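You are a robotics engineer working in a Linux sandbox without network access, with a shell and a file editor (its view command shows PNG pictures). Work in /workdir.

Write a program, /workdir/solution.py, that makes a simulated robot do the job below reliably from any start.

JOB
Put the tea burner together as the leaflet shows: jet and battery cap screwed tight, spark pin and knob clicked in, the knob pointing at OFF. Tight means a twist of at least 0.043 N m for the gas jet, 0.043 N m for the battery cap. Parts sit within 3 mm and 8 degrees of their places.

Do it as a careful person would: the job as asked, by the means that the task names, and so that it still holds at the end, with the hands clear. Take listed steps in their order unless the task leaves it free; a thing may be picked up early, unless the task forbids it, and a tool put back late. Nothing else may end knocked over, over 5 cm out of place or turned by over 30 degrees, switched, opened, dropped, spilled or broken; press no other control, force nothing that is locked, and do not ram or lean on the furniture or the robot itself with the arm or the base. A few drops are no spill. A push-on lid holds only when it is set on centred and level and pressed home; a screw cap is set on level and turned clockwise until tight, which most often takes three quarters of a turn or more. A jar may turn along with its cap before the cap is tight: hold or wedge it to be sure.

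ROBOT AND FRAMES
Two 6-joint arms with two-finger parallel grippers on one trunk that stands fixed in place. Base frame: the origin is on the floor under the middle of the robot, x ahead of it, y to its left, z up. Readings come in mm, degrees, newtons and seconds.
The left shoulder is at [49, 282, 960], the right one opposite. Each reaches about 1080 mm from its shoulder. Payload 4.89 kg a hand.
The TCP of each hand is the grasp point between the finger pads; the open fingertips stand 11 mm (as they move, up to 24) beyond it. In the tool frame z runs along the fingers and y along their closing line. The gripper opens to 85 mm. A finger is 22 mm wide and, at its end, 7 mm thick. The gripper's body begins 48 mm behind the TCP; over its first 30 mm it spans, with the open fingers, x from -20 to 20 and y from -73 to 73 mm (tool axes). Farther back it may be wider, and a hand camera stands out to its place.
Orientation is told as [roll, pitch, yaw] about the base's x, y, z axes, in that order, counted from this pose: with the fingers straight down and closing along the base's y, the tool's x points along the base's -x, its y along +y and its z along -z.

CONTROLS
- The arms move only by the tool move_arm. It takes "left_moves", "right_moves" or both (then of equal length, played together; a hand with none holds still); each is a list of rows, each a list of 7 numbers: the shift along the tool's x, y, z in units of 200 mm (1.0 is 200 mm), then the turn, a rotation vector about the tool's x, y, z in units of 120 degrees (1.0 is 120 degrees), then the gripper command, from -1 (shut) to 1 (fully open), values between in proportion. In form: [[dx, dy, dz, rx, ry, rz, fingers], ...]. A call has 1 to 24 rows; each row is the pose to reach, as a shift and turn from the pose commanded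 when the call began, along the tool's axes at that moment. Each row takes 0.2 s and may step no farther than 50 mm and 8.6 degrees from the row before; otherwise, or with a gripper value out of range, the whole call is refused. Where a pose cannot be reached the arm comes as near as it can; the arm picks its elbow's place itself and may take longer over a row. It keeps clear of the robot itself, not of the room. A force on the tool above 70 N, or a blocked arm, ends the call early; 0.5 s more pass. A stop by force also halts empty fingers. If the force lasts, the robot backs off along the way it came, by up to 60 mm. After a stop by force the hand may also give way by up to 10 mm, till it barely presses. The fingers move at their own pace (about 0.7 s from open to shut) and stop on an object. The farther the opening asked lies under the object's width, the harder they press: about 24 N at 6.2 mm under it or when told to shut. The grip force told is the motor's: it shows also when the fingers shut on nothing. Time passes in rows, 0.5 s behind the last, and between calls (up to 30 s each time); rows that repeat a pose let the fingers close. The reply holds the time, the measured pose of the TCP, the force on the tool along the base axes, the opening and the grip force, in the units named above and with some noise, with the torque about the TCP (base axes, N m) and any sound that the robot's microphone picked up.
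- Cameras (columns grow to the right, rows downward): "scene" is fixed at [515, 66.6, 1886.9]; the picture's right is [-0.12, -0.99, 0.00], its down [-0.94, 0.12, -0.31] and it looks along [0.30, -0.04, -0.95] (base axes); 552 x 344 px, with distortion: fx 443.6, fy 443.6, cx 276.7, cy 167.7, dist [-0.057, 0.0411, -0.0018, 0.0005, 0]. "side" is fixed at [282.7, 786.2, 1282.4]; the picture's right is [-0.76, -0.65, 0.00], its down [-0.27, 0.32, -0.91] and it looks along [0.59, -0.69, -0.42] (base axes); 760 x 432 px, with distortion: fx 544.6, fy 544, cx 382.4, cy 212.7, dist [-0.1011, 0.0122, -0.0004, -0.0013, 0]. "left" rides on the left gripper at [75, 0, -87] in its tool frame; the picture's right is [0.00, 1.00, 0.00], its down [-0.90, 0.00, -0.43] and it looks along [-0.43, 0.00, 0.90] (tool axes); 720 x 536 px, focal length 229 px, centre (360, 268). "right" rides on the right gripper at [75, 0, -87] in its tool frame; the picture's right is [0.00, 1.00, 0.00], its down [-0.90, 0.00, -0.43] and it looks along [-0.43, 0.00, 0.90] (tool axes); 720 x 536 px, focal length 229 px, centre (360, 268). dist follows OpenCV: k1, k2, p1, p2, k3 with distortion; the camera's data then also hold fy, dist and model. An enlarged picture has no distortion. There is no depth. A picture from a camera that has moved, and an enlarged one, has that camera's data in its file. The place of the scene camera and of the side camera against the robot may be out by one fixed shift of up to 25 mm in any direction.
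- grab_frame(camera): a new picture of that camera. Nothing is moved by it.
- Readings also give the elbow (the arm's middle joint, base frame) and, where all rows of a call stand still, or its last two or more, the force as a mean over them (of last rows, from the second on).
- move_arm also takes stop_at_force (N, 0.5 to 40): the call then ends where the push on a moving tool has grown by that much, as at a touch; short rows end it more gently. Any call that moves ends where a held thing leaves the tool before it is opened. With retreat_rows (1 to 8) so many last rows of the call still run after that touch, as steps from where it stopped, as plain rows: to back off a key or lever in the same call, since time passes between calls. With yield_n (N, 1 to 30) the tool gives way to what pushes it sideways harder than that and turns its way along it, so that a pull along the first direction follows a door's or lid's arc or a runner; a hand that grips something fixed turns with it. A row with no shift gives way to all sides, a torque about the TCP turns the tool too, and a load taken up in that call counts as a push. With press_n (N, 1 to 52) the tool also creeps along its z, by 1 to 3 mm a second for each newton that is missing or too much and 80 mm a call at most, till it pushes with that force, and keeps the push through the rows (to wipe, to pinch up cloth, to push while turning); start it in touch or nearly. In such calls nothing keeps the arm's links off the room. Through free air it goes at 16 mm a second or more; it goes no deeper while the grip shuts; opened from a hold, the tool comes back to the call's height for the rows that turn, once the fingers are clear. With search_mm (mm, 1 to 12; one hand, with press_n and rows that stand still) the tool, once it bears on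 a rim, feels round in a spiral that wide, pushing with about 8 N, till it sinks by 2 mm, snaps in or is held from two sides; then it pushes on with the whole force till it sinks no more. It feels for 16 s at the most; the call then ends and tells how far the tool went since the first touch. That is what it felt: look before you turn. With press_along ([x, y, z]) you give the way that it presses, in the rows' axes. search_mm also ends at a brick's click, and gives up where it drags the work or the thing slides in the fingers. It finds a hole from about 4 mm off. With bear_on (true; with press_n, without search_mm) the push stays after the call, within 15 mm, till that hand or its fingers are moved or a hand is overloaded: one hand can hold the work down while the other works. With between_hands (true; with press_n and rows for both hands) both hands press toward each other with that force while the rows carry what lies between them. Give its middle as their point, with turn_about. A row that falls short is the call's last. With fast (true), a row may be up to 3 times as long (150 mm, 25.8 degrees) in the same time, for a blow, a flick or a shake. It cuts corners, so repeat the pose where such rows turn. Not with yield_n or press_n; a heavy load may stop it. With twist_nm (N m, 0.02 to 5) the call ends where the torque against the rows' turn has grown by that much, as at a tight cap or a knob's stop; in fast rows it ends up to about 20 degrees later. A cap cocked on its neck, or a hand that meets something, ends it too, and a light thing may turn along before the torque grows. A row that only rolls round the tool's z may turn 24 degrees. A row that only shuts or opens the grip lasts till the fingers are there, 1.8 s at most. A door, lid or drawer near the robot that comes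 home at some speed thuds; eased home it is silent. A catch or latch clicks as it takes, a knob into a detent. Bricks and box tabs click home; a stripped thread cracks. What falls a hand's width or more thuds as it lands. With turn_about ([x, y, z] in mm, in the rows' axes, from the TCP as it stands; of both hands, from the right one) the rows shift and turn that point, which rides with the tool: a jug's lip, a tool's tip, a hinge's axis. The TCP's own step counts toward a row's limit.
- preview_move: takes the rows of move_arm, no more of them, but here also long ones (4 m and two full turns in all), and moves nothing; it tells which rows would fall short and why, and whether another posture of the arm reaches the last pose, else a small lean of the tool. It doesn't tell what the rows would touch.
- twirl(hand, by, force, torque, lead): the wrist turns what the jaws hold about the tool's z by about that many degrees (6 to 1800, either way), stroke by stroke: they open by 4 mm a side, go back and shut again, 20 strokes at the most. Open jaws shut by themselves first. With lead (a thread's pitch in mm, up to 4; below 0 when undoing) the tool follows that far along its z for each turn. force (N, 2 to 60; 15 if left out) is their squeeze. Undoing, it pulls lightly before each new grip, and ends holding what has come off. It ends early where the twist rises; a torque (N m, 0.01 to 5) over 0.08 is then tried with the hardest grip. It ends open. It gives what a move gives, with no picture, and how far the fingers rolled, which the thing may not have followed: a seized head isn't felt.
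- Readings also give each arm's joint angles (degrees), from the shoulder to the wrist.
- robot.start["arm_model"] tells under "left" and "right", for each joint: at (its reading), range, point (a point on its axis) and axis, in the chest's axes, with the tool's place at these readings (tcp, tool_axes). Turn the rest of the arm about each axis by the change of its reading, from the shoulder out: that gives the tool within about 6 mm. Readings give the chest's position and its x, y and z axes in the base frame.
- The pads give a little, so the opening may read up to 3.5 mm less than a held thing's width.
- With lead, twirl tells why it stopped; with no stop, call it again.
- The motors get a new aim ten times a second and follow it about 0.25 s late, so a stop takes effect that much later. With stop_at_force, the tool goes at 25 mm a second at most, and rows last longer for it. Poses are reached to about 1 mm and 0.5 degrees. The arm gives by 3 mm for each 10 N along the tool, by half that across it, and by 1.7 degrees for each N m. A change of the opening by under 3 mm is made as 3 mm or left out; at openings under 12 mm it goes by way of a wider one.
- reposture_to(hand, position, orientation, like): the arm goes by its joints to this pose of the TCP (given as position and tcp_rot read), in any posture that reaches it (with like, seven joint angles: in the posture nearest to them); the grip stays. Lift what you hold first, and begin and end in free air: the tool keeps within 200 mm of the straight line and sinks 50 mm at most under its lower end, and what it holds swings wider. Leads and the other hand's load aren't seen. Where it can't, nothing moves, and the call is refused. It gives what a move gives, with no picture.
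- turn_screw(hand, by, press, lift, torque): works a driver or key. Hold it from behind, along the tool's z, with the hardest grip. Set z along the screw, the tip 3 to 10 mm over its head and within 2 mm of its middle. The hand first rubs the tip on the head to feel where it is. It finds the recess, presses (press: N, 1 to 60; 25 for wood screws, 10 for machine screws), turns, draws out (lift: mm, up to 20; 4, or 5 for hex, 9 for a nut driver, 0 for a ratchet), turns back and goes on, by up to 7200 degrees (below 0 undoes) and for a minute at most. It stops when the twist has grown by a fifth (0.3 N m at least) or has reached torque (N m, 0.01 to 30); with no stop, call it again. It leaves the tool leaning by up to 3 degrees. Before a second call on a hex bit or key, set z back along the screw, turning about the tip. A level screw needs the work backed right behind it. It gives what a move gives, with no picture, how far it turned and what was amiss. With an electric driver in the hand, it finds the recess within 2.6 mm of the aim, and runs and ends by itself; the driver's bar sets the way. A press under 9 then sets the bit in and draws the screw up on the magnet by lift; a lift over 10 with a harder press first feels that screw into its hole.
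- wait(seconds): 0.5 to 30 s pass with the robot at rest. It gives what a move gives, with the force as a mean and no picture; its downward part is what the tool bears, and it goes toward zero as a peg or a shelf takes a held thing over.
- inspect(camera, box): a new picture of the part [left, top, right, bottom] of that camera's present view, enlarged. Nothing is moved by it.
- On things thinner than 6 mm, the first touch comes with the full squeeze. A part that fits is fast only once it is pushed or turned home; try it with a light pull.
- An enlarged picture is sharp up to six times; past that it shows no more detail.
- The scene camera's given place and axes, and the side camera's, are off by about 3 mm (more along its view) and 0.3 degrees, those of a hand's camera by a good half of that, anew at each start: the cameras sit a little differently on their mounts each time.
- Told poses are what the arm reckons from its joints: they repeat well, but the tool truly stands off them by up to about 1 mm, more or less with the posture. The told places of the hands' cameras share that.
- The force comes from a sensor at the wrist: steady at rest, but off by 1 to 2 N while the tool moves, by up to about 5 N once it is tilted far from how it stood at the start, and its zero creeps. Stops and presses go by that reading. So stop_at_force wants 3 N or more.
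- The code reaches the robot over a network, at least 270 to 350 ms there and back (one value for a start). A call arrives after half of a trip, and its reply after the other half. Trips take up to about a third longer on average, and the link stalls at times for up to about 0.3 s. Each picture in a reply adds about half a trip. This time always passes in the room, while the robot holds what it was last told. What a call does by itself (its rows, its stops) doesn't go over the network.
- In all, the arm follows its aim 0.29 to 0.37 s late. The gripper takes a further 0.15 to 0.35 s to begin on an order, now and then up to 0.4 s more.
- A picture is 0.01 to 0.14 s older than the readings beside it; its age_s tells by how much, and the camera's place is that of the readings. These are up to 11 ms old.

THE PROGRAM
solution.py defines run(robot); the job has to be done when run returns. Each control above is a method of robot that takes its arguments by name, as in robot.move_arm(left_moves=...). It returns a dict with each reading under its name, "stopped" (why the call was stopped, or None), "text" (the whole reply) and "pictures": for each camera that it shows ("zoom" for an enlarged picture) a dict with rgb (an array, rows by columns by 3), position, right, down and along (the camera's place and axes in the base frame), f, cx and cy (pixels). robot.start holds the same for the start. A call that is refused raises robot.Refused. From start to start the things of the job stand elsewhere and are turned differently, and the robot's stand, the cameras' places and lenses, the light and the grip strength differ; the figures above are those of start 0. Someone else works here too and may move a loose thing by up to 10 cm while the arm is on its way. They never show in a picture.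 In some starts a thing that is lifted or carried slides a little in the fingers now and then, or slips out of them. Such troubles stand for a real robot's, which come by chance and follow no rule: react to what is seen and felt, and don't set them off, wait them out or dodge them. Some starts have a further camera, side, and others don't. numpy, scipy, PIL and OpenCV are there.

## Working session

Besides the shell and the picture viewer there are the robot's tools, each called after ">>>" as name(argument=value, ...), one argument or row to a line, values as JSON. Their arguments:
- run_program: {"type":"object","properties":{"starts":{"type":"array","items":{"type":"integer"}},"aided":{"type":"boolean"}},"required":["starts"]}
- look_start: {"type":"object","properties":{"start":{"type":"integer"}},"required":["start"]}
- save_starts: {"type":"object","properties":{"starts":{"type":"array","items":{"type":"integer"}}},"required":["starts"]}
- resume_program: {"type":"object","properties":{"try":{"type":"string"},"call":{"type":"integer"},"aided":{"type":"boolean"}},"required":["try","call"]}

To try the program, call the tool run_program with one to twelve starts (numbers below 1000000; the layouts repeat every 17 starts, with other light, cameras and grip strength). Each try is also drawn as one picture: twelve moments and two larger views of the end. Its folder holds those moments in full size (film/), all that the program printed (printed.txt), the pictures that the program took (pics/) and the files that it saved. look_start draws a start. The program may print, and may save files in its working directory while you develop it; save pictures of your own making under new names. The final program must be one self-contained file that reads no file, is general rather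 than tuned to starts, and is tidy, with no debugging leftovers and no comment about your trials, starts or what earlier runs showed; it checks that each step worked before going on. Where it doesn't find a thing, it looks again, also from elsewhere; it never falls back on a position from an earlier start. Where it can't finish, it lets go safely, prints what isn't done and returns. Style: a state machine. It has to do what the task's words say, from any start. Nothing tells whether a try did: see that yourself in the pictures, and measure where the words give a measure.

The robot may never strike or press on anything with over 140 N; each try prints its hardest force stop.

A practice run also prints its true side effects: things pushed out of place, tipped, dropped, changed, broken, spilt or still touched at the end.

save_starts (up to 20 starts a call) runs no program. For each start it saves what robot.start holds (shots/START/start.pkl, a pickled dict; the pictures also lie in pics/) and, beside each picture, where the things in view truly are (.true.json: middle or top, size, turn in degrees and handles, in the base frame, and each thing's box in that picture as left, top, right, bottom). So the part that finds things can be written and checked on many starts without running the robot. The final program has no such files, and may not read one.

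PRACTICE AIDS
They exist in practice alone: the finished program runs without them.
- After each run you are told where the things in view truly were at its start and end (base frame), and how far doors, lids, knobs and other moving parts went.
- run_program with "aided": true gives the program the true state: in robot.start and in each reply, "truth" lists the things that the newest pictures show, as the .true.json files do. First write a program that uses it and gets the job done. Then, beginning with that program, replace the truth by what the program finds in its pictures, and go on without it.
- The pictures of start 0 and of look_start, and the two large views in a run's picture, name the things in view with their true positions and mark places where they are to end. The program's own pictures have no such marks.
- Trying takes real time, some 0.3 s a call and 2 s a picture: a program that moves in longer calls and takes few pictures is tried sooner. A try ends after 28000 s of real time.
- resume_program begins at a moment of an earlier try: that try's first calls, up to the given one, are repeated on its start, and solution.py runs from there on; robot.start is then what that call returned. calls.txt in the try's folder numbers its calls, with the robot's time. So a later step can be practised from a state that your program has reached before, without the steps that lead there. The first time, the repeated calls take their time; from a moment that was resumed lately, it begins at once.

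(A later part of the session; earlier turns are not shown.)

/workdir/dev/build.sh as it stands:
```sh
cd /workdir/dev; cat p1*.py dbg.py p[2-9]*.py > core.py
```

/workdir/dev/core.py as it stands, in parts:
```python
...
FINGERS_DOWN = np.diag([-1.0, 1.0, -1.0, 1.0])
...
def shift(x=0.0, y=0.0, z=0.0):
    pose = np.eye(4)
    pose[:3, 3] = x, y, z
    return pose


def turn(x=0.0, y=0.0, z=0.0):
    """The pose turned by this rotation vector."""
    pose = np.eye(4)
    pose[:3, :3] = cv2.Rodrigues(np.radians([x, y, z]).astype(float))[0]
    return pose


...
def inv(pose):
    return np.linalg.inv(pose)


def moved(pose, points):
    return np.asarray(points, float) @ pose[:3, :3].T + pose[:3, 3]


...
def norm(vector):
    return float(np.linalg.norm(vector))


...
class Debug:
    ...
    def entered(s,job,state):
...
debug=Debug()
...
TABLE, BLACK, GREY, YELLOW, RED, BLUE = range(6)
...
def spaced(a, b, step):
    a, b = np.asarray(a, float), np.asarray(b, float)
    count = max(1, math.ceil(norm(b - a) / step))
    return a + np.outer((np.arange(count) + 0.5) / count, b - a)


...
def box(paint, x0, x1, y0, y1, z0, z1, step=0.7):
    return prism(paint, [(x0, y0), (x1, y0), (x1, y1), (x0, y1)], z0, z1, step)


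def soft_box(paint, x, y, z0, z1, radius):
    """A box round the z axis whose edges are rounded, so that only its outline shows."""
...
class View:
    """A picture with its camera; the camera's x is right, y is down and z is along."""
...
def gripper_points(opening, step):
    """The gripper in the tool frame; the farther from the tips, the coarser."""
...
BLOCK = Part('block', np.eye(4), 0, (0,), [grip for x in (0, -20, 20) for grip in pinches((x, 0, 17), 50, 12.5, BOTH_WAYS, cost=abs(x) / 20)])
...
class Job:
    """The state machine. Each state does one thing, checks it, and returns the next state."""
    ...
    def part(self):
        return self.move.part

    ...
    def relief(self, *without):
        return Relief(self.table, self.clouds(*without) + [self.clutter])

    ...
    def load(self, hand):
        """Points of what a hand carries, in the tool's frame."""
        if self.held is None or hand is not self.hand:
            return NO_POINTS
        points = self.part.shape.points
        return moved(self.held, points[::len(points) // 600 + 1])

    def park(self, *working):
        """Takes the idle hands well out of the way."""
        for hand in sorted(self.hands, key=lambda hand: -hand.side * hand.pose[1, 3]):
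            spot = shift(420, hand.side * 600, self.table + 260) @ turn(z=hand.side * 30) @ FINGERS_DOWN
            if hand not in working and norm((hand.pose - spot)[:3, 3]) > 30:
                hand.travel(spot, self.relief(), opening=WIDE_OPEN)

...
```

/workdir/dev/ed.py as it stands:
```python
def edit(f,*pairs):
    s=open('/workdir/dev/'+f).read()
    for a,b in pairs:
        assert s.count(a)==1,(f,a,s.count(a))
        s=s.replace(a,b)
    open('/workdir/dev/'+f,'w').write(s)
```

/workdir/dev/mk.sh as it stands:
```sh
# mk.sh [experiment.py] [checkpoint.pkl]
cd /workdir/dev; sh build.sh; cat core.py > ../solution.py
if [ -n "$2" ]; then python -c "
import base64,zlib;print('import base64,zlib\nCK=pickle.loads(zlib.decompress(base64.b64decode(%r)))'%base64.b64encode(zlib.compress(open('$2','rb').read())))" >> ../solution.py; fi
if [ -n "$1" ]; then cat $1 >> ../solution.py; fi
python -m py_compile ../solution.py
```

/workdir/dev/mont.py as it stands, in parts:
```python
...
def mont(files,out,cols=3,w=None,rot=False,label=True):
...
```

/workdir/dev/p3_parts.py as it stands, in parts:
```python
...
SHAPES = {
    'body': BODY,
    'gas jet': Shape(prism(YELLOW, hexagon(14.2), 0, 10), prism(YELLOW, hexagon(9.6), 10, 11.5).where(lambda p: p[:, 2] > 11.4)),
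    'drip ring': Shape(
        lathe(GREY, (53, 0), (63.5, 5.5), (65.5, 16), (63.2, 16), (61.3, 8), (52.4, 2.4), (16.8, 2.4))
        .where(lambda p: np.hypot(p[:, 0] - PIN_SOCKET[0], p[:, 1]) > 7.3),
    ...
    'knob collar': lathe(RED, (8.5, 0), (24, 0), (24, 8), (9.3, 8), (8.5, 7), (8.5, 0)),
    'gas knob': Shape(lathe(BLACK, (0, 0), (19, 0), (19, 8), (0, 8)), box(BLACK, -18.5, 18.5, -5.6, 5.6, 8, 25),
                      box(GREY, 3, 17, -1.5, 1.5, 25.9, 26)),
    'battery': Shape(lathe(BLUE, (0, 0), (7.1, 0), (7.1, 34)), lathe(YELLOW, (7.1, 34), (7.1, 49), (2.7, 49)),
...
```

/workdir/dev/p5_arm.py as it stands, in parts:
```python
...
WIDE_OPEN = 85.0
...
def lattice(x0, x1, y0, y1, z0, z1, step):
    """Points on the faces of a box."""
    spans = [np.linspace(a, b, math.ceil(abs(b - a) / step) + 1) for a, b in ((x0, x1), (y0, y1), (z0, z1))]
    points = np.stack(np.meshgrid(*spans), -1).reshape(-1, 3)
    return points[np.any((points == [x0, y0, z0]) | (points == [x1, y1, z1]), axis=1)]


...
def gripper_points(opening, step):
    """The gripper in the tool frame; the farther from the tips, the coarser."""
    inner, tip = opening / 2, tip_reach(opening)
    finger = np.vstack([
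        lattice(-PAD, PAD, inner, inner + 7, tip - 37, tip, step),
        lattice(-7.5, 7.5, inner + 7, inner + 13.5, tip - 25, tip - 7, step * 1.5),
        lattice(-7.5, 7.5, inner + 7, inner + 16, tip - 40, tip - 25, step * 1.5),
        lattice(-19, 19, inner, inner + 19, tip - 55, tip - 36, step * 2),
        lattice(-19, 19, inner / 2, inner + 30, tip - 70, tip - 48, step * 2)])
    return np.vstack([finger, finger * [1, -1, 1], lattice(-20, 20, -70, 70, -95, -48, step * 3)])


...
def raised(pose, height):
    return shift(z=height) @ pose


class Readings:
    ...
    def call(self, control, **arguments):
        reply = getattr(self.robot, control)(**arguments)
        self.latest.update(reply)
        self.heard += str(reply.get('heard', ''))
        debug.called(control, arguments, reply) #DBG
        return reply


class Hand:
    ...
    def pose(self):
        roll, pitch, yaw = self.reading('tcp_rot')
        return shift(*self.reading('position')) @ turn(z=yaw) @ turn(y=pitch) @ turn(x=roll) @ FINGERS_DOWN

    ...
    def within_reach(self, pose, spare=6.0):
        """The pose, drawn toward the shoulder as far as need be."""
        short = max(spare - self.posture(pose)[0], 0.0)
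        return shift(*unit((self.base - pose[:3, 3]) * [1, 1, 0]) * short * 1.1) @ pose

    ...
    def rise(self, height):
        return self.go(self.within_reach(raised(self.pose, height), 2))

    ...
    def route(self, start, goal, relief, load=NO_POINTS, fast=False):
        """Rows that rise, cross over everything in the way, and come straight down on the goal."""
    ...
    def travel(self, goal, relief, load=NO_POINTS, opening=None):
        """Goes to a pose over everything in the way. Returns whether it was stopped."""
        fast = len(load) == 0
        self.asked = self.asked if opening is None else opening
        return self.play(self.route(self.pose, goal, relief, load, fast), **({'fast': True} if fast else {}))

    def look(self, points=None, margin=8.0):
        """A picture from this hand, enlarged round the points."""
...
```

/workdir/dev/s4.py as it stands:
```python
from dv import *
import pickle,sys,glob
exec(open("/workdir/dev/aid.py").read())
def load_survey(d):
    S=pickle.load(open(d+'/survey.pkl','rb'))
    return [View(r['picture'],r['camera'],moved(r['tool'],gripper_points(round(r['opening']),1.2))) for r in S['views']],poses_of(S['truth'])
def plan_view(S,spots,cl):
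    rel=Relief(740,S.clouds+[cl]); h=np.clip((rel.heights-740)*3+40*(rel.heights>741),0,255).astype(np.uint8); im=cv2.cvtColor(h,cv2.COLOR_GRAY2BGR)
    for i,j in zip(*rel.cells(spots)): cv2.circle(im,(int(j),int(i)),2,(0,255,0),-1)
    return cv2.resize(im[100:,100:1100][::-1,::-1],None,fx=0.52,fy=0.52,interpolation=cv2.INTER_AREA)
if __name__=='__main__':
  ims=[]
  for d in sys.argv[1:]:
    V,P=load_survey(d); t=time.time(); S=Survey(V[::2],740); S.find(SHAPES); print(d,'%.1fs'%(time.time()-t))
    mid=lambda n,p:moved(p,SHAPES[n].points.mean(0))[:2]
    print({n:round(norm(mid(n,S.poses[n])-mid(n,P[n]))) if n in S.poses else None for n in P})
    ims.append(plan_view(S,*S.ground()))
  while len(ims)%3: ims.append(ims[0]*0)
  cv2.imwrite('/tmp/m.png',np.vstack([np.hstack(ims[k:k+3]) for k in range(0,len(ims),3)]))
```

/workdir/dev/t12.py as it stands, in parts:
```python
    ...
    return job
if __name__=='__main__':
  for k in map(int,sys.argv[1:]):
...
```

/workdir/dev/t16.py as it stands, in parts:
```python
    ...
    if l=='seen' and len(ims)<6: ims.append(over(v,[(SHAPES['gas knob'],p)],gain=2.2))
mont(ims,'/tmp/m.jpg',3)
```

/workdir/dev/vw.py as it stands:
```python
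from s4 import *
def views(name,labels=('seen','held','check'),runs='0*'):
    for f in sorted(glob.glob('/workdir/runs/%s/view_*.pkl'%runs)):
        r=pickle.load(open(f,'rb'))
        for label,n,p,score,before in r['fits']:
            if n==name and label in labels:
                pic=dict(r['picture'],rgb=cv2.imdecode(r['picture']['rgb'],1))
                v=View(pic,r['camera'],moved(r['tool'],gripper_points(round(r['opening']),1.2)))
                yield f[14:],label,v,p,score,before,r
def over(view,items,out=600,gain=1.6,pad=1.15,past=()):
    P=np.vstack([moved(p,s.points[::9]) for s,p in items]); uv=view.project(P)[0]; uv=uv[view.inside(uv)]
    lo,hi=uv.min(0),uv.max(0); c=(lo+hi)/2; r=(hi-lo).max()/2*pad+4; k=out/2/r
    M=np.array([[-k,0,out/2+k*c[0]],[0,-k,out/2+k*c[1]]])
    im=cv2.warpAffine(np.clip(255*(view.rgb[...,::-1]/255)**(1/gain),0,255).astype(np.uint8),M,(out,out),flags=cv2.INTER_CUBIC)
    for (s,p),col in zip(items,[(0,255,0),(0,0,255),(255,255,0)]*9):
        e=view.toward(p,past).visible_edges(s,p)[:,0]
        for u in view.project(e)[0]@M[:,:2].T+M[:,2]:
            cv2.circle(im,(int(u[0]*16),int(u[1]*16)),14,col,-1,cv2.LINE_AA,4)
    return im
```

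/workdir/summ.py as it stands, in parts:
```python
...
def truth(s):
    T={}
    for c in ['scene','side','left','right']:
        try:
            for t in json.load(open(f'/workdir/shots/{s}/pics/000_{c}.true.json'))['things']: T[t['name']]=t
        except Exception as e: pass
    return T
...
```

```bash
cd /workdir/dev && python - <<'E'
from ed import edit
edit('p3_parts.py',("box(BLACK, -18.5, 18.5, -5.6, 5.6, 8, 25),\n                      box(GREY, 3, 17, -1.5, 1.5, 25.9, 26)),","soft_box(BLACK, 18.8, 5.8, 8, 25.4, 2.8),\n                      box(GREY, 3, 17, -1.5, 1.5, 26, 26.1)),"))
edit('p5_arm.py',('''        lattice(-19, 19, inner / 2, inner + 30, tip - 70, tip - 48, step * 2)])
''','''        lattice(-19, 19, inner / 2, inner + 30, tip - 70, tip - 48, step * 2),
        *[lattice(-15, 15, y - 5, y + 5, z - 5, z + 5, step * 2)
          for y, z in spaced((inner + 25.6, tip - 51), (57 + inner / 8, -63 - 0.55 * inner), 6) if z > -56]])
'''))
E
python t12.py 5 1 7 11 2>&1 | grep -v "^$" | head -50
cat > x8.py <<'E'

def run(robot):
    job=Job(robot); rng=np.random.default_rng(int(robot.start['left_position'][0]*10)); state=job.survey; out=[]
    job.seat=lambda part: job.poses['body']@part.seat
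    NAMES={'trivet':'tea pan trivet'}
    while state and job.todo:
        debug.entered(job,state)
        if state==job.carry and job.part is not BLOCK:
            hand,move,name=job.hand,job.move,job.part.name
            goal=hand.within_reach(raised(move.target,job.part.entry+12)@inv(job.held),2)
            rows=hand.route(hand.pose,goal,job.relief(),job.load(hand))[:22]; k=int(rng.integers(3,max(4,min(9,len(rows)-2))))
            args=hand.rows(rows[:k+2])
            for r in args[hand.name+'_moves'][k-1:]: r[6]=min(1,2*(move.grip.width+30)/85-1)
            job.readings.call('move_arm',**args); hand.asked=min(85,move.grip.width+30)
            rec=dict(name=name,hand=hand.name,tool=hand.pose,held=job.held,poses=dict(job.poses),source=move.source,table=job.table,k=k); job.held=None
            hand.rise(45); n0=len(debug.views)
            for h in sorted(job.hands,key=lambda h:h.side*h.pose[1,3]):
                h.travel(shift(780,h.side*250,job.table+425)@turn(y=-10)@FINGERS_DOWN,job.relief(),opening=WIDE_OPEN)
            for h in job.hands: h.look(lattice(585,1210,h.pose[1,3]-330,h.pose[1,3]+330,job.table,job.table,700),0)
            job.readings.call('grab_frame',camera='scene')
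            t=debug.truth[NAMES.get(name,name)]; c=np.array(t['centre']); rec['truth']=dict(t)
            print(name,k,'at',hand.name[0],np.round((rec['tool']@rec['held'])[:3,3]),'->',t['centre'],'tilt',t['tilt'],t['foot_top_z'],'away %d'%norm((rec['tool']@rec['held'])[:2,3]-c[:2]))
            if t['foot_top_z'][0]>700:
                h=job.hands[0 if c[1]>0 else 1]; job.park(h)
                for yaw in (-35,35):
                    h.travel(h.within_reach(shift(c[0],c[1],max(t['foot_top_z'][1]+90,860))@turn(z=yaw)@turn(y=-10)@FINGERS_DOWN),job.relief(),opening=WIDE_OPEN)
                    h.look(moved(shift(*c),SHAPES[name].points-SHAPES[name].points.mean(0)),30)
                job.poses[name]=shift(c[0],c[1],t['foot_top_z'][1]-SHAPES[name].points[:,2].max())@turn(z=t['yaw'])
            rec['views']=debug.views[n0:]; pickle.dump(rec,open('drop_%02d.pkl'%(13-len(job.todo)),'wb'))
            job.todo.pop(0); job.setbacks=[]; state=job.choose
        elif state==job.give_up:
            job.todo.pop(0); job.setbacks=[]; job.held=None; state=job.choose
        else:
            if len(job.setbacks)>3: job.setbacks*=9
            state=state()
E
sh mk.sh x8.py
```

```text
layout 5 90
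  spark pin    block -13 l via 50 66  0/162/ -34  0/188/ -31 1s
  spark pin    spark 24 l via 39 55  0/122/  83  0/257/  25 4s
  spark pin    spark 11 l F 10 26 54/157/ -34 36/ 35/  -7 2s
  pan support  pan s 8 l F 5 21 33/ 27/ -16 33/119/  23 0s
  gas knob     gas k 12 l via 11.5 27.5 12/ 32/   0 12/ 98/  92 1s
layout 5 -90
  spark pin    block -13 l via 50 66  0/162/ -34  0/188/ -31 1s
  spark pin    spark 17 r F 10 18 36/146/  37 54/ 86/ 111 2s
layout 1 0
  spark pin    block -13 l via 50 66  0/155/ -20  0/169/ -17 1s
  spark pin    spark 26 l via 39 55  0/122/ -98  0/220/  35 2s
  spark pin    spark 13 l F 10 26 54/ 83/ -27 36/ 23/ -23 2s
  gas knob     gas k 17 l via 38 54 25/ 29/  23 25/ 51/ 100 1s
layout 7 0
  spark pin    block -13 l via 50 66  0/164/ -10  0/199/ -11 4s
  spark pin    spark 22 l via 10 26  0/108/ 101  0/277/  17 4s
  spark pin    spark 11 l F 10 26 54/ 28/   8 36/ 75/ -16 2s
layout 11 90
  spark pin    block -10 l via 50 66  6/240/ -15  6/242/ -18 3s
  spark pin    spark 23 l via 10 26  0/168/   0  0/260/  80 2s
  spark pin    spark 12 l F 10 26 54/305/ -72 36/ 52/ -26 2s
  gas knob     gas k 15 l F 38 54 40/ 12/  12 40/ 17/ -90 1s
layout 11 -90
  spark pin    block -10 l via 50 66  6/240/ -15  6/242/ -18 3s
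  spark pin    spark 21 l F 10 18 36/ 11/   0 54/ 39/  67 2s
```

>>> run_program(
  starts=[25,26,27,31],
  aided=true,
)

```text
start 25: the program crashed; ended at 0 s after 0 calls; force stops 0; side effects: none; picture: runs/018_start25/film.png
truly, at the start (base frame, mm): tea burner body middle [855.0, -52.0, 785.0], turned -86.0 degrees; drip ring middle [775.0, -433.0, 748.0], turned 172.0 degrees; burner cup middle [972.0, -324.0, 756.0], turned 150.0 degrees; flame ring middle [921.0, -420.0, 748.0], turned 39.0 degrees; burner cap middle [810.0, -249.0, 746.0], turned -72.0 degrees; pan support middle [1074.0, 327.0, 772.0], turned 179.0 degrees; tea pan trivet middle [807.0, 308.0, 750.0], turned 111.0 degrees; knob collar middle [715.0, -306.0, 744.0], turned -154.0 degrees; battery middle [663.0, -22.0, 765.0], turned 58.0 degrees; gas jet middle [655.0, -306.0, 746.0], turned 168.0 degrees; spark pin middle [788.0, 123.0, 745.0], turned 142.0 degrees; gas knob middle [1008.0, 140.0, 753.0], turned -58.0 degrees; battery cap middle [866.0, 151.0, 752.0], turned -100.0 degrees; parts block middle [720.0, 140.0, 751.0], turned -94.0 degrees
truly, at the end (base frame, mm): tea burner body middle [855.0, -52.0, 785.0], turned -86.0 degrees; drip ring middle [775.0, -433.0, 748.0], turned 172.0 degrees; burner cup middle [972.0, -324.0, 756.0], turned 150.0 degrees; flame ring middle [921.0, -420.0, 748.0], turned 39.0 degrees; burner cap middle [810.0, -249.0, 746.0], turned -72.0 degrees; pan support middle [1074.0, 327.0, 772.0], turned 179.0 degrees; tea pan trivet middle [807.0, 308.0, 750.0], turned 111.0 degrees; knob collar middle [715.0, -306.0, 744.0], turned -154.0 degrees; battery middle [663.0, -22.0, 765.0], turned 58.0 degrees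; gas jet middle [655.0, -306.0, 746.0], turned 168.0 degrees; spark pin middle [788.0, 123.0, 745.0], turned 142.0 degrees; gas knob middle [1008.0, 140.0, 753.0], turned -58.0 degrees; battery cap middle [866.0, 151.0, 752.0], turned -100.0 degrees; parts block middle [720.0, 140.0, 751.0], turned -94.0 degrees
Traceback (most recent call last):
  File "solution.py", line 1626, in run
    debug.entered(job,state)
    ~~~~~~~~~~~~~^^^^^^^^^^^
  File "solution.py", line 151, in entered
    if s.n!=getattr(s,'saved',-1): pickle.dump(ck,open('ck_%03d.pkl'%s.n,'wb'))
                                   ~~~~~~~~~~~^^^^^^^^^^^^^^^^^^^^^^^^^^^^^^^^^
AttributeError: Can't get local object 'run.<locals>.<lambda>'

start 26: the program crashed; ended at 0 s after 0 calls; force stops 0; side effects: none; picture: runs/018_start26/film.png
truly, at the start (base frame, mm): tea burner body middle [862.0, -16.0, 785.0], turned -96.0 degrees; drip ring middle [975.0, -369.0, 748.0], turned -179.0 degrees; burner cup middle [975.0, -208.0, 756.0], turned 102.0 degrees; flame ring middle [644.0, -270.0, 748.0], turned 116.0 degrees; burner cap middle [805.0, -270.0, 746.0], turned 33.0 degrees; pan support middle [924.0, 433.0, 772.0], turned 141.0 degrees; tea pan trivet middle [706.0, 344.0, 750.0], turned 67.0 degrees; knob collar middle [817.0, -491.0, 744.0], turned -38.0 degrees; battery middle [648.0, 117.0, 765.0], turned -122.0 degrees; gas jet middle [716.0, -261.0, 746.0], turned 21.0 degrees; spark pin middle [747.0, 176.0, 745.0], turned -108.0 degrees; gas knob middle [874.0, 173.0, 753.0], turned 174.0 degrees; battery cap middle [848.0, 246.0, 752.0], turned -142.0 degrees; parts block middle [685.0, 193.0, 751.0], turned -83.0 degrees
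truly, at the end (base frame, mm): tea burner body middle [862.0, -16.0, 785.0], turned -96.0 degrees; drip ring middle [975.0, -369.0, 748.0], turned -179.0 degrees; burner cup middle [975.0, -208.0, 756.0], turned 102.0 degrees; flame ring middle [644.0, -270.0, 748.0], turned 116.0 degrees; burner cap middle [805.0, -270.0, 746.0], turned 33.0 degrees; pan support middle [924.0, 433.0, 772.0], turned 141.0 degrees; tea pan trivet middle [706.0, 344.0, 750.0], turned 67.0 degrees; knob collar middle [817.0, -491.0, 744.0], turned -38.0 degrees; battery middle [648.0, 117.0, 765.0], turned -122.0 degrees; gas jet middle [716.0, -261.0, 746.0], turned 21.0 degrees; spark pin middle [747.0, 176.0, 745.0], turned -108.0 degrees; gas knob middle [874.0, 173.0, 753.0], turned 174.0 degrees; battery cap middle [848.0, 246.0, 752.0], turned -142.0 degrees; parts block middle [685.0, 193.0, 751.0], turned -83.0 degrees
Traceback (most recent call last):
  File "solution.py", line 1626, in run
    debug.entered(job,state)
    ~~~~~~~~~~~~~^^^^^^^^^^^
  File "solution.py", line 151, in entered
    if s.n!=getattr(s,'saved',-1): pickle.dump(ck,open('ck_%03d.pkl'%s.n,'wb'))
                                   ~~~~~~~~~~~^^^^^^^^^^^^^^^^^^^^^^^^^^^^^^^^^
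AttributeError: Can't get local object 'run.<locals>.<lambda>'

start 27: the program crashed; ended at 0 s after 0 calls; force stops 0; side effects: none; picture: runs/018_start27/film.png
truly, at the start (base frame, mm): tea burner body middle [841.0, -125.0, 785.0], turned -93.0 degrees; drip ring middle [896.0, -484.0, 748.0], turned -5.0 degrees; burner cup middle [956.0, -309.0, 756.0], turned 138.0 degrees; flame ring middle [677.0, -314.0, 748.0], turned 142.0 degrees; burner cap middle [770.0, -377.0, 746.0], turned 159.0 degrees; pan support middle [885.0, 232.0, 772.0], turned -155.0 degrees; tea pan trivet middle [655.0, 231.0, 750.0], turned -67.0 degrees; knob collar middle [756.0, -512.0, 744.0], turned -156.0 degrees; battery middle [642.0, 13.0, 765.0], turned -60.0 degrees; gas jet middle [647.0, -213.0, 746.0], turned 151.0 degrees; spark pin middle [694.0, 134.0, 745.0], turned 23.0 degrees; gas knob middle [950.0, 66.0, 753.0], turned -33.0 degrees; battery cap middle [886.0, 75.0, 752.0], turned 148.0 degrees; parts block middle [702.0, 91.0, 751.0], turned -96.0 degrees
truly, at the end (base frame, mm): tea burner body middle [841.0, -125.0, 785.0], turned -93.0 degrees; drip ring middle [896.0, -484.0, 748.0], turned -5.0 degrees; burner cup middle [956.0, -309.0, 756.0], turned 138.0 degrees; flame ring middle [677.0, -314.0, 748.0], turned 142.0 degrees; burner cap middle [770.0, -377.0, 746.0], turned 159.0 degrees; pan support middle [885.0, 232.0, 772.0], turned -155.0 degrees; tea pan trivet middle [655.0, 231.0, 750.0], turned -67.0 degrees; knob collar middle [756.0, -512.0, 744.0], turned -156.0 degrees; battery middle [642.0, 13.0, 765.0], turned -60.0 degrees; gas jet middle [647.0, -213.0, 746.0], turned 151.0 degrees; spark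 pin middle [694.0, 134.0, 745.0], turned 23.0 degrees; gas knob middle [950.0, 66.0, 753.0], turned -33.0 degrees; battery cap middle [886.0, 75.0, 752.0], turned 148.0 degrees; parts block middle [702.0, 91.0, 751.0], turned -96.0 degrees
Traceback (most recent call last):
  File "solution.py", line 1626, in run
    debug.entered(job,state)
    ~~~~~~~~~~~~~^^^^^^^^^^^
  File "solution.py", line 151, in entered
    if s.n!=getattr(s,'saved',-1): pickle.dump(ck,open('ck_%03d.pkl'%s.n,'wb'))
                                   ~~~~~~~~~~~^^^^^^^^^^^^^^^^^^^^^^^^^^^^^^^^^
AttributeError: Can't get local object 'run.<locals>.<lambda>'

start 31: the program crashed; ended at 0 s after 0 calls; force stops 0; side effects: none; picture: runs/018_start31/film.png
truly, at the start (base frame, mm): tea burner body middle [859.0, -174.0, 785.0], turned -89.0 degrees; drip ring middle [1018.0, -501.0, 748.0], turned -138.0 degrees; burner cup middle [816.0, -350.0, 756.0], turned -134.0 degrees; flame ring middle [692.0, -495.0, 748.0], turned -143.0 degrees; burner cap middle [829.0, -445.0, 746.0], turned -94.0 degrees; pan support middle [927.0, 235.0, 772.0], turned -82.0 degrees; tea pan trivet middle [697.0, 191.0, 750.0], turned -93.0 degrees; knob collar middle [794.0, -564.0, 744.0], turned -28.0 degrees; battery middle [681.0, -25.0, 765.0], turned 43.0 degrees; gas jet middle [692.0, -424.0, 746.0], turned 103.0 degrees; spark pin middle [852.0, 57.0, 745.0], turned 158.0 degrees; gas knob middle [984.0, -13.0, 753.0], turned 41.0 degrees; battery cap middle [871.0, -10.0, 752.0], turned -176.0 degrees; parts block middle [799.0, 79.0, 751.0], turned -106.0 degrees
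truly, at the end (base frame, mm): tea burner body middle [859.0, -174.0, 785.0], turned -89.0 degrees; drip ring middle [1018.0, -501.0, 748.0], turned -138.0 degrees; burner cup middle [816.0, -350.0, 756.0], turned -134.0 degrees; flame ring middle [692.0, -495.0, 748.0], turned -143.0 degrees; burner cap middle [829.0, -445.0, 746.0], turned -94.0 degrees; pan support middle [927.0, 235.0, 772.0], turned -82.0 degrees; tea pan trivet middle [697.0, 191.0, 750.0], turned -93.0 degrees; knob collar middle [794.0, -564.0, 744.0], turned -28.0 degrees; battery middle [681.0, -25.0, 765.0], turned 43.0 degrees; gas jet middle [692.0, -424.0, 746.0], turned 103.0 degrees; spark pin middle [852.0, 57.0, 745.0], turned 158.0 degrees; gas knob middle [984.0, -13.0, 753.0], turned 41.0 degrees; battery cap middle [871.0, -10.0, 752.0], turned -176.0 degrees; parts block middle [799.0, 79.0, 751.0], turned -106.0 degrees
Traceback (most recent call last):
  File "solution.py", line 1626, in run
    debug.entered(job,state)
    ~~~~~~~~~~~~~^^^^^^^^^^^
  File "solution.py", line 151, in entered
    if s.n!=getattr(s,'saved',-1): pickle.dump(ck,open('ck_%03d.pkl'%s.n,'wb'))
                                   ~~~~~~~~~~~^^^^^^^^^^^^^^^^^^^^^^^^^^^^^^^^^
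AttributeError: Can't get local object 'run.<locals>.<lambda>'
```

```bash
cd /workdir/dev && sed -i "s/    job.seat=lambda part: job.poses\['body'\]@part.seat/    Job.seat=lambda job,part: job.poses['body']@part.seat/" x8.py && sh mk.sh x8.py && grep -n "Job.seat" ../solution.py
```

```text
1623:    Job.seat=lambda job,part: job.poses['body']@part.seat
```

>>> run_program(
  starts=[25,26,27,31],
  aided=true,
)

```text
start 25: the program ran to its end; ended at 477 s after 231 calls; force stops 0; side effects: none; picture: runs/019_start25/film.png
truly, at the start (base frame, mm): tea burner body middle [855.0, -52.0, 785.0], turned -86.0 degrees; drip ring middle [775.0, -433.0, 748.0], turned 172.0 degrees; burner cup middle [972.0, -324.0, 756.0], turned 150.0 degrees; flame ring middle [921.0, -420.0, 748.0], turned 39.0 degrees; burner cap middle [810.0, -249.0, 746.0], turned -72.0 degrees; pan support middle [1074.0, 327.0, 772.0], turned 179.0 degrees; tea pan trivet middle [807.0, 308.0, 750.0], turned 111.0 degrees; knob collar middle [715.0, -306.0, 744.0], turned -154.0 degrees; battery middle [663.0, -22.0, 765.0], turned 58.0 degrees; gas jet middle [655.0, -306.0, 746.0], turned 168.0 degrees; spark pin middle [788.0, 123.0, 745.0], turned 142.0 degrees; gas knob middle [1008.0, 140.0, 753.0], turned -58.0 degrees; battery cap middle [866.0, 151.0, 752.0], turned -100.0 degrees; parts block middle [720.0, 140.0, 751.0], turned -94.0 degrees
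truly, at the end (base frame, mm): tea burner body middle [855.0, -52.0, 785.0], turned -86.0 degrees; drip ring middle [819.0, -323.0, 754.0], turned -148.0 degrees; burner cup middle [947.0, -194.0, 762.0], turned -176.0 degrees; flame ring middle [900.0, -252.0, 748.0], turned 63.0 degrees; burner cap middle [810.0, -250.0, 746.0], turned -72.0 degrees; pan support middle [1002.0, 271.0, 772.0], turned 175.0 degrees; tea pan trivet middle [855.0, 142.0, 750.0], turned 93.0 degrees; knob collar middle [715.0, -314.0, 744.0], turned -141.0 degrees; battery middle [759.0, 14.0, 825.0], turned 173.0 degrees; gas jet middle [705.0, -251.0, 746.0], turned -168.0 degrees; spark pin middle [774.0, 69.0, 745.0], turned 55.0 degrees; gas knob middle [863.0, -3.0, 823.0], turned -75.0 degrees; battery cap middle [876.0, 122.0, 755.0], turned -101.0 degrees; leaflet middle [1186.0, -17.0, 873.0], turned -91.0 degrees; parts block middle [720.0, 140.0, 751.0], turned -94.0 degrees
gas jet 6 at r [ 724. -227.  825.] -> [705.0, -251.0, 746.0] tilt 0 [740.0, 751.0] away 31
drip ring 8 at r [ 838. -242.  832.] -> [819.0, -323.0, 754.0] tilt 7 [736.0, 773.0] away 83
spark pin 3 at l [749. 167. 824.] -> [802.0, 109.0, 745.0] tilt 90 [738.0, 752.0] away 78
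burner cup 7 at r [889. -90. 840.] -> [947.0, -194.0, 762.0] tilt 58 [721.0, 803.0] away 118
flame ring 7 at r [ 890. -173.  844.] -> [900.0, -252.0, 748.0] tilt 0 [740.0, 757.0] away 79
pan support 8 at l [ 991.  267. 1073.] -> [1002.0, 271.0, 772.0] tilt 0 [740.0, 804.0] away 11
trivet 6 at l [852.  79. 860.] -> [855.0, 142.0, 750.0] tilt 0 [740.0, 761.0] away 62
knob collar 6 at r [ 716. -296. 1044.] -> [715.0, -314.0, 744.0] tilt 0 [740.0, 748.0] away 18
gas knob 8 at l [779. -90. 842.] -> [863.0, -3.0, 823.0] tilt 0 [810.0, 836.0] away 121
battery 6 at l [740.   3. 832.] -> [759.0, 14.0, 825.0] tilt 112 [808.0, 843.0] away 21

start 26: the program ran to its end; ended at 539 s after 254 calls; force stops 0; side effects: none; picture: runs/019_start26/film.png
truly, at the start (base frame, mm): tea burner body middle [862.0, -16.0, 785.0], turned -96.0 degrees; drip ring middle [975.0, -369.0, 748.0], turned -179.0 degrees; burner cup middle [975.0, -208.0, 756.0], turned 102.0 degrees; flame ring middle [644.0, -270.0, 748.0], turned 116.0 degrees; burner cap middle [805.0, -270.0, 746.0], turned 33.0 degrees; pan support middle [924.0, 433.0, 772.0], turned 141.0 degrees; tea pan trivet middle [706.0, 344.0, 750.0], turned 67.0 degrees; knob collar middle [817.0, -491.0, 744.0], turned -38.0 degrees; battery middle [648.0, 117.0, 765.0], turned -122.0 degrees; gas jet middle [716.0, -261.0, 746.0], turned 21.0 degrees; spark pin middle [747.0, 176.0, 745.0], turned -108.0 degrees; gas knob middle [874.0, 173.0, 753.0], turned 174.0 degrees; battery cap middle [848.0, 246.0, 752.0], turned -142.0 degrees; parts block middle [685.0, 193.0, 751.0], turned -83.0 degrees
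truly, at the end (base frame, mm): tea burner body middle [862.0, -16.0, 785.0], turned -96.0 degrees; drip ring middle [933.0, -225.0, 769.0], turned -153.0 degrees; burner cup middle [985.0, -201.0, 756.0], turned 99.0 degrees; flame ring middle [802.0, -224.0, 748.0], turned 6.0 degrees; burner cap middle [716.0, -274.0, 746.0], turned 43.0 degrees; pan support middle [907.0, 328.0, 772.0], turned 155.0 degrees; tea pan trivet middle [723.0, 280.0, 750.0], turned 76.0 degrees; knob collar middle [794.0, -348.0, 744.0], turned -20.0 degrees; battery middle [721.0, 118.0, 747.0], turned -20.0 degrees; gas jet middle [756.0, -325.0, 747.0], turned 11.0 degrees; spark pin middle [747.0, 184.0, 745.0], turned 161.0 degrees; gas knob middle [864.0, 153.0, 753.0], turned 177.0 degrees; battery cap middle [829.0, 165.0, 752.0], turned 171.0 degrees; parts block middle [685.0, 194.0, 751.0], turned -82.0 degrees; leaflet middle [1174.0, -29.0, 873.0], turned -94.0 degrees
gas jet 6 at r [ 787. -156.  827.] -> [756.0, -325.0, 747.0] tilt 90 [740.0, 754.0] away 171
drip ring 7 at r [ 928. -140.  836.] -> [933.0, -225.0, 769.0] tilt 24 [732.0, 806.0] away 85
spark pin 3 at l [746. 225. 817.] -> [747.0, 184.0, 745.0] tilt 90 [738.0, 752.0] away 40
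flame ring 7 at r [824. -79. 848.] -> [802.0, -221.0, 748.0] tilt 0 [740.0, 756.0] away 144
burner cap 5 at r [ 809. -287. 1031.] -> [716.0, -274.0, 746.0] tilt 0 [740.0, 752.0] away 93
pan support 6 at l [907. 223. 825.] -> [907.0, 328.0, 772.0] tilt 0 [740.0, 804.0] away 105
trivet 5 at l [779. 199. 843.] -> [723.0, 280.0, 750.0] tilt 0 [740.0, 761.0] away 98
knob collar 8 at r [ 788. -317. 1056.] -> [794.0, -348.0, 744.0] tilt 0 [740.0, 748.0] away 31
gas knob 3 at l [843. 117. 827.] -> [863.0, 153.0, 753.0] tilt 0 [740.0, 766.0] away 41
battery 5 at l [758.  62. 837.] -> [721.0, 118.0, 747.0] tilt 90 [739.0, 756.0] away 66
battery cap 4 at l [811. 177. 823.] -> [829.0, 165.0, 752.0] tilt 180 [740.0, 764.0] away 21

start 27: the program ran to its end; ended at 576 s after 232 calls; force stops 2, the hardest at 70 N; side effects: none; picture: runs/019_start27/film.png
truly, at the start (base frame, mm): tea burner body middle [841.0, -125.0, 785.0], turned -93.0 degrees; drip ring middle [896.0, -484.0, 748.0], turned -5.0 degrees; burner cup middle [956.0, -309.0, 756.0], turned 138.0 degrees; flame ring middle [677.0, -314.0, 748.0], turned 142.0 degrees; burner cap middle [770.0, -377.0, 746.0], turned 159.0 degrees; pan support middle [885.0, 232.0, 772.0], turned -155.0 degrees; tea pan trivet middle [655.0, 231.0, 750.0], turned -67.0 degrees; knob collar middle [756.0, -512.0, 744.0], turned -156.0 degrees; battery middle [642.0, 13.0, 765.0], turned -60.0 degrees; gas jet middle [647.0, -213.0, 746.0], turned 151.0 degrees; spark pin middle [694.0, 134.0, 745.0], turned 23.0 degrees; gas knob middle [950.0, 66.0, 753.0], turned -33.0 degrees; battery cap middle [886.0, 75.0, 752.0], turned 148.0 degrees; parts block middle [702.0, 91.0, 751.0], turned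 -96.0 degrees
truly, at the end (base frame, mm): tea burner body middle [841.0, -128.0, 785.0], turned -94.0 degrees; drip ring middle [880.0, -318.0, 764.0], turned -48.0 degrees; burner cup middle [959.0, -307.0, 756.0], turned 138.0 degrees; flame ring middle [795.0, -198.0, 821.0], turned 154.0 degrees; burner cap middle [775.0, -324.0, 746.0], turned 153.0 degrees; pan support middle [868.0, 35.0, 805.0], turned -169.0 degrees; tea pan trivet middle [706.0, 159.0, 758.0], turned -97.0 degrees; knob collar middle [725.0, -349.0, 744.0], turned -8.0 degrees; battery middle [170.0, 121.0, 53.0], turned 43.0 degrees; gas jet middle [658.0, -217.0, 747.0], turned -91.0 degrees; spark pin middle [682.0, 159.0, 745.0], turned -137.0 degrees; gas knob middle [961.0, 67.0, 753.0], turned -23.0 degrees; battery cap middle [923.0, 17.0, 755.0], turned -39.0 degrees
gas jet 7 at r [ 706. -189.  844.] -> [658.0, -217.0, 747.0] tilt 90 [740.0, 754.0] away 55
drip ring 8 at r [ 881. -236.  838.] -> [880.0, -318.0, 764.0] tilt 19 [728.0, 801.0] away 81
spark pin 3 at l [690. 199. 824.] -> [682.0, 159.0, 745.0] tilt 90 [740.0, 750.0] away 40
flame ring 8 at r [ 823. -165.  977.] -> [795.0, -197.0, 821.0] tilt 7 [809.0, 833.0] away 42
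burner cap 3 at r [ 771. -376.  950.] -> [775.0, -324.0, 746.0] tilt 0 [740.0, 752.0] away 52
pan support 7 at l [868. -35. 841.] -> [865.0, 52.0, 803.0] tilt 34 [724.0, 882.0] away 87
trivet 6 at r [742. 102. 898.] -> [706.0, 159.0, 758.0] tilt 10 [738.0, 777.0] away 67
knob collar 8 at r [ 734. -284.  923.] -> [725.0, -349.0, 744.0] tilt 180 [740.0, 748.0] away 65
battery 3 at r [702. -31. 834.] -> [170.0, 121.0, 53.0] tilt 90 [45.0, 61.0] away 553

start 31: the program ran to its end; ended at 565 s after 283 calls; force stops 0; side effects: none; picture: runs/019_start31/film.png
truly, at the start (base frame, mm): tea burner body middle [859.0, -174.0, 785.0], turned -89.0 degrees; drip ring middle [1018.0, -501.0, 748.0], turned -138.0 degrees; burner cup middle [816.0, -350.0, 756.0], turned -134.0 degrees; flame ring middle [692.0, -495.0, 748.0], turned -143.0 degrees; burner cap middle [829.0, -445.0, 746.0], turned -94.0 degrees; pan support middle [927.0, 235.0, 772.0], turned -82.0 degrees; tea pan trivet middle [697.0, 191.0, 750.0], turned -93.0 degrees; knob collar middle [794.0, -564.0, 744.0], turned -28.0 degrees; battery middle [681.0, -25.0, 765.0], turned 43.0 degrees; gas jet middle [692.0, -424.0, 746.0], turned 103.0 degrees; spark pin middle [852.0, 57.0, 745.0], turned 158.0 degrees; gas knob middle [984.0, -13.0, 753.0], turned 41.0 degrees; battery cap middle [871.0, -10.0, 752.0], turned -176.0 degrees; parts block middle [799.0, 79.0, 751.0], turned -106.0 degrees
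truly, at the end (base frame, mm): tea burner body middle [859.0, -174.0, 785.0], turned -89.0 degrees; drip ring middle [984.0, -402.0, 748.0], turned -125.0 degrees; burner cup middle [841.0, -338.0, 756.0], turned -150.0 degrees; flame ring middle [763.0, -354.0, 748.0], turned -133.0 degrees; burner cap middle [832.0, -426.0, 746.0], turned -96.0 degrees; pan support middle [910.0, -12.0, 805.0], turned -89.0 degrees; tea pan trivet middle [769.0, 47.0, 762.0], turned -121.0 degrees; knob collar middle [769.0, -406.0, 744.0], turned -30.0 degrees; battery middle [716.0, -41.0, 747.0], turned -90.0 degrees; gas jet middle [712.0, -400.0, 746.0], turned 126.0 degrees; spark pin middle [764.0, 219.0, 745.0], turned 145.0 degrees; gas knob middle [987.0, -24.0, 753.0], turned 50.0 degrees; battery cap middle [871.0, -10.0, 752.0], turned -176.0 degrees; parts block middle [764.0, 85.0, 751.0], turned -106.0 degrees; leaflet middle [1140.0, -76.0, 873.0], turned -88.0 degrees
gas jet 4 at r [ 730. -374.  821.] -> [712.0, -400.0, 746.0] tilt 0 [740.0, 751.0] away 31
drip ring 5 at r [ 941. -306.  833.] -> [984.0, -402.0, 748.0] tilt 0 [740.0, 756.0] away 105
spark pin 7 at l [754. 284. 798.] -> [764.0, 219.0, 745.0] tilt 90 [739.0, 751.0] away 65
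burner cup 5 at r [ 850. -256.  834.] -> [841.0, -338.0, 756.0] tilt 0 [740.0, 773.0] away 82
flame ring 6 at r [ 796. -315.  839.] -> [763.0, -354.0, 748.0] tilt 0 [740.0, 756.0] away 50
burner cap 3 at r [ 847. -349.  831.] -> [832.0, -426.0, 746.0] tilt 0 [740.0, 752.0] away 78
pan support 8 at l [890. -86. 833.] -> [897.0, -15.0, 806.0] tilt 36 [731.0, 881.0] away 71
trivet 6 at r [800.   1. 897.] -> [769.0, 47.0, 762.0] tilt 13 [735.0, 789.0] away 55
knob collar 7 at r [ 760. -318.  839.] -> [769.0, -406.0, 744.0] tilt 0 [740.0, 748.0] away 88
battery 4 at r [ 745. -112.  836.] -> [716.0, -41.0, 747.0] tilt 90 [737.0, 757.0] away 76
```

```bash
cd /workdir/dev && cat > dr.py <<'E'
from vw import *
def drops(runs='019*'):
    for f in sorted(glob.glob('/workdir/runs/%s/drop_*.pkl'%runs)):
        r=pickle.load(open(f,'rb')); r['id']=f.split('start')[1].replace('/drop','')[:-4]
        r['V']=[View(dict(v['picture'],rgb=cv2.imdecode(v['picture']['rgb'],1)),v['camera'],moved(v['tool'],gripper_points(round(v['opening']),1.2))) for v in r['views']]
        yield r
if __name__=='__main__':
    ims=[]
    for r in drops():
        t=r['truth']
        if len(r['V'])>2 and (t['tilt']>3 and r['name']!='spark pin' or t['foot_top_z'][0]>760):
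            im=r['V'][2].rgb[::-1,::-1,::-1].copy(); cv2.putText(im,'%s %s %d'%(r['id'],r['name'],t['tilt']),(5,30),0,1,(0,255,255),2); ims.append(im)
    print(len(ims)); mont(ims,'/tmp/m.jpg',5,380)
E
python dr.py
```

```text
17
```

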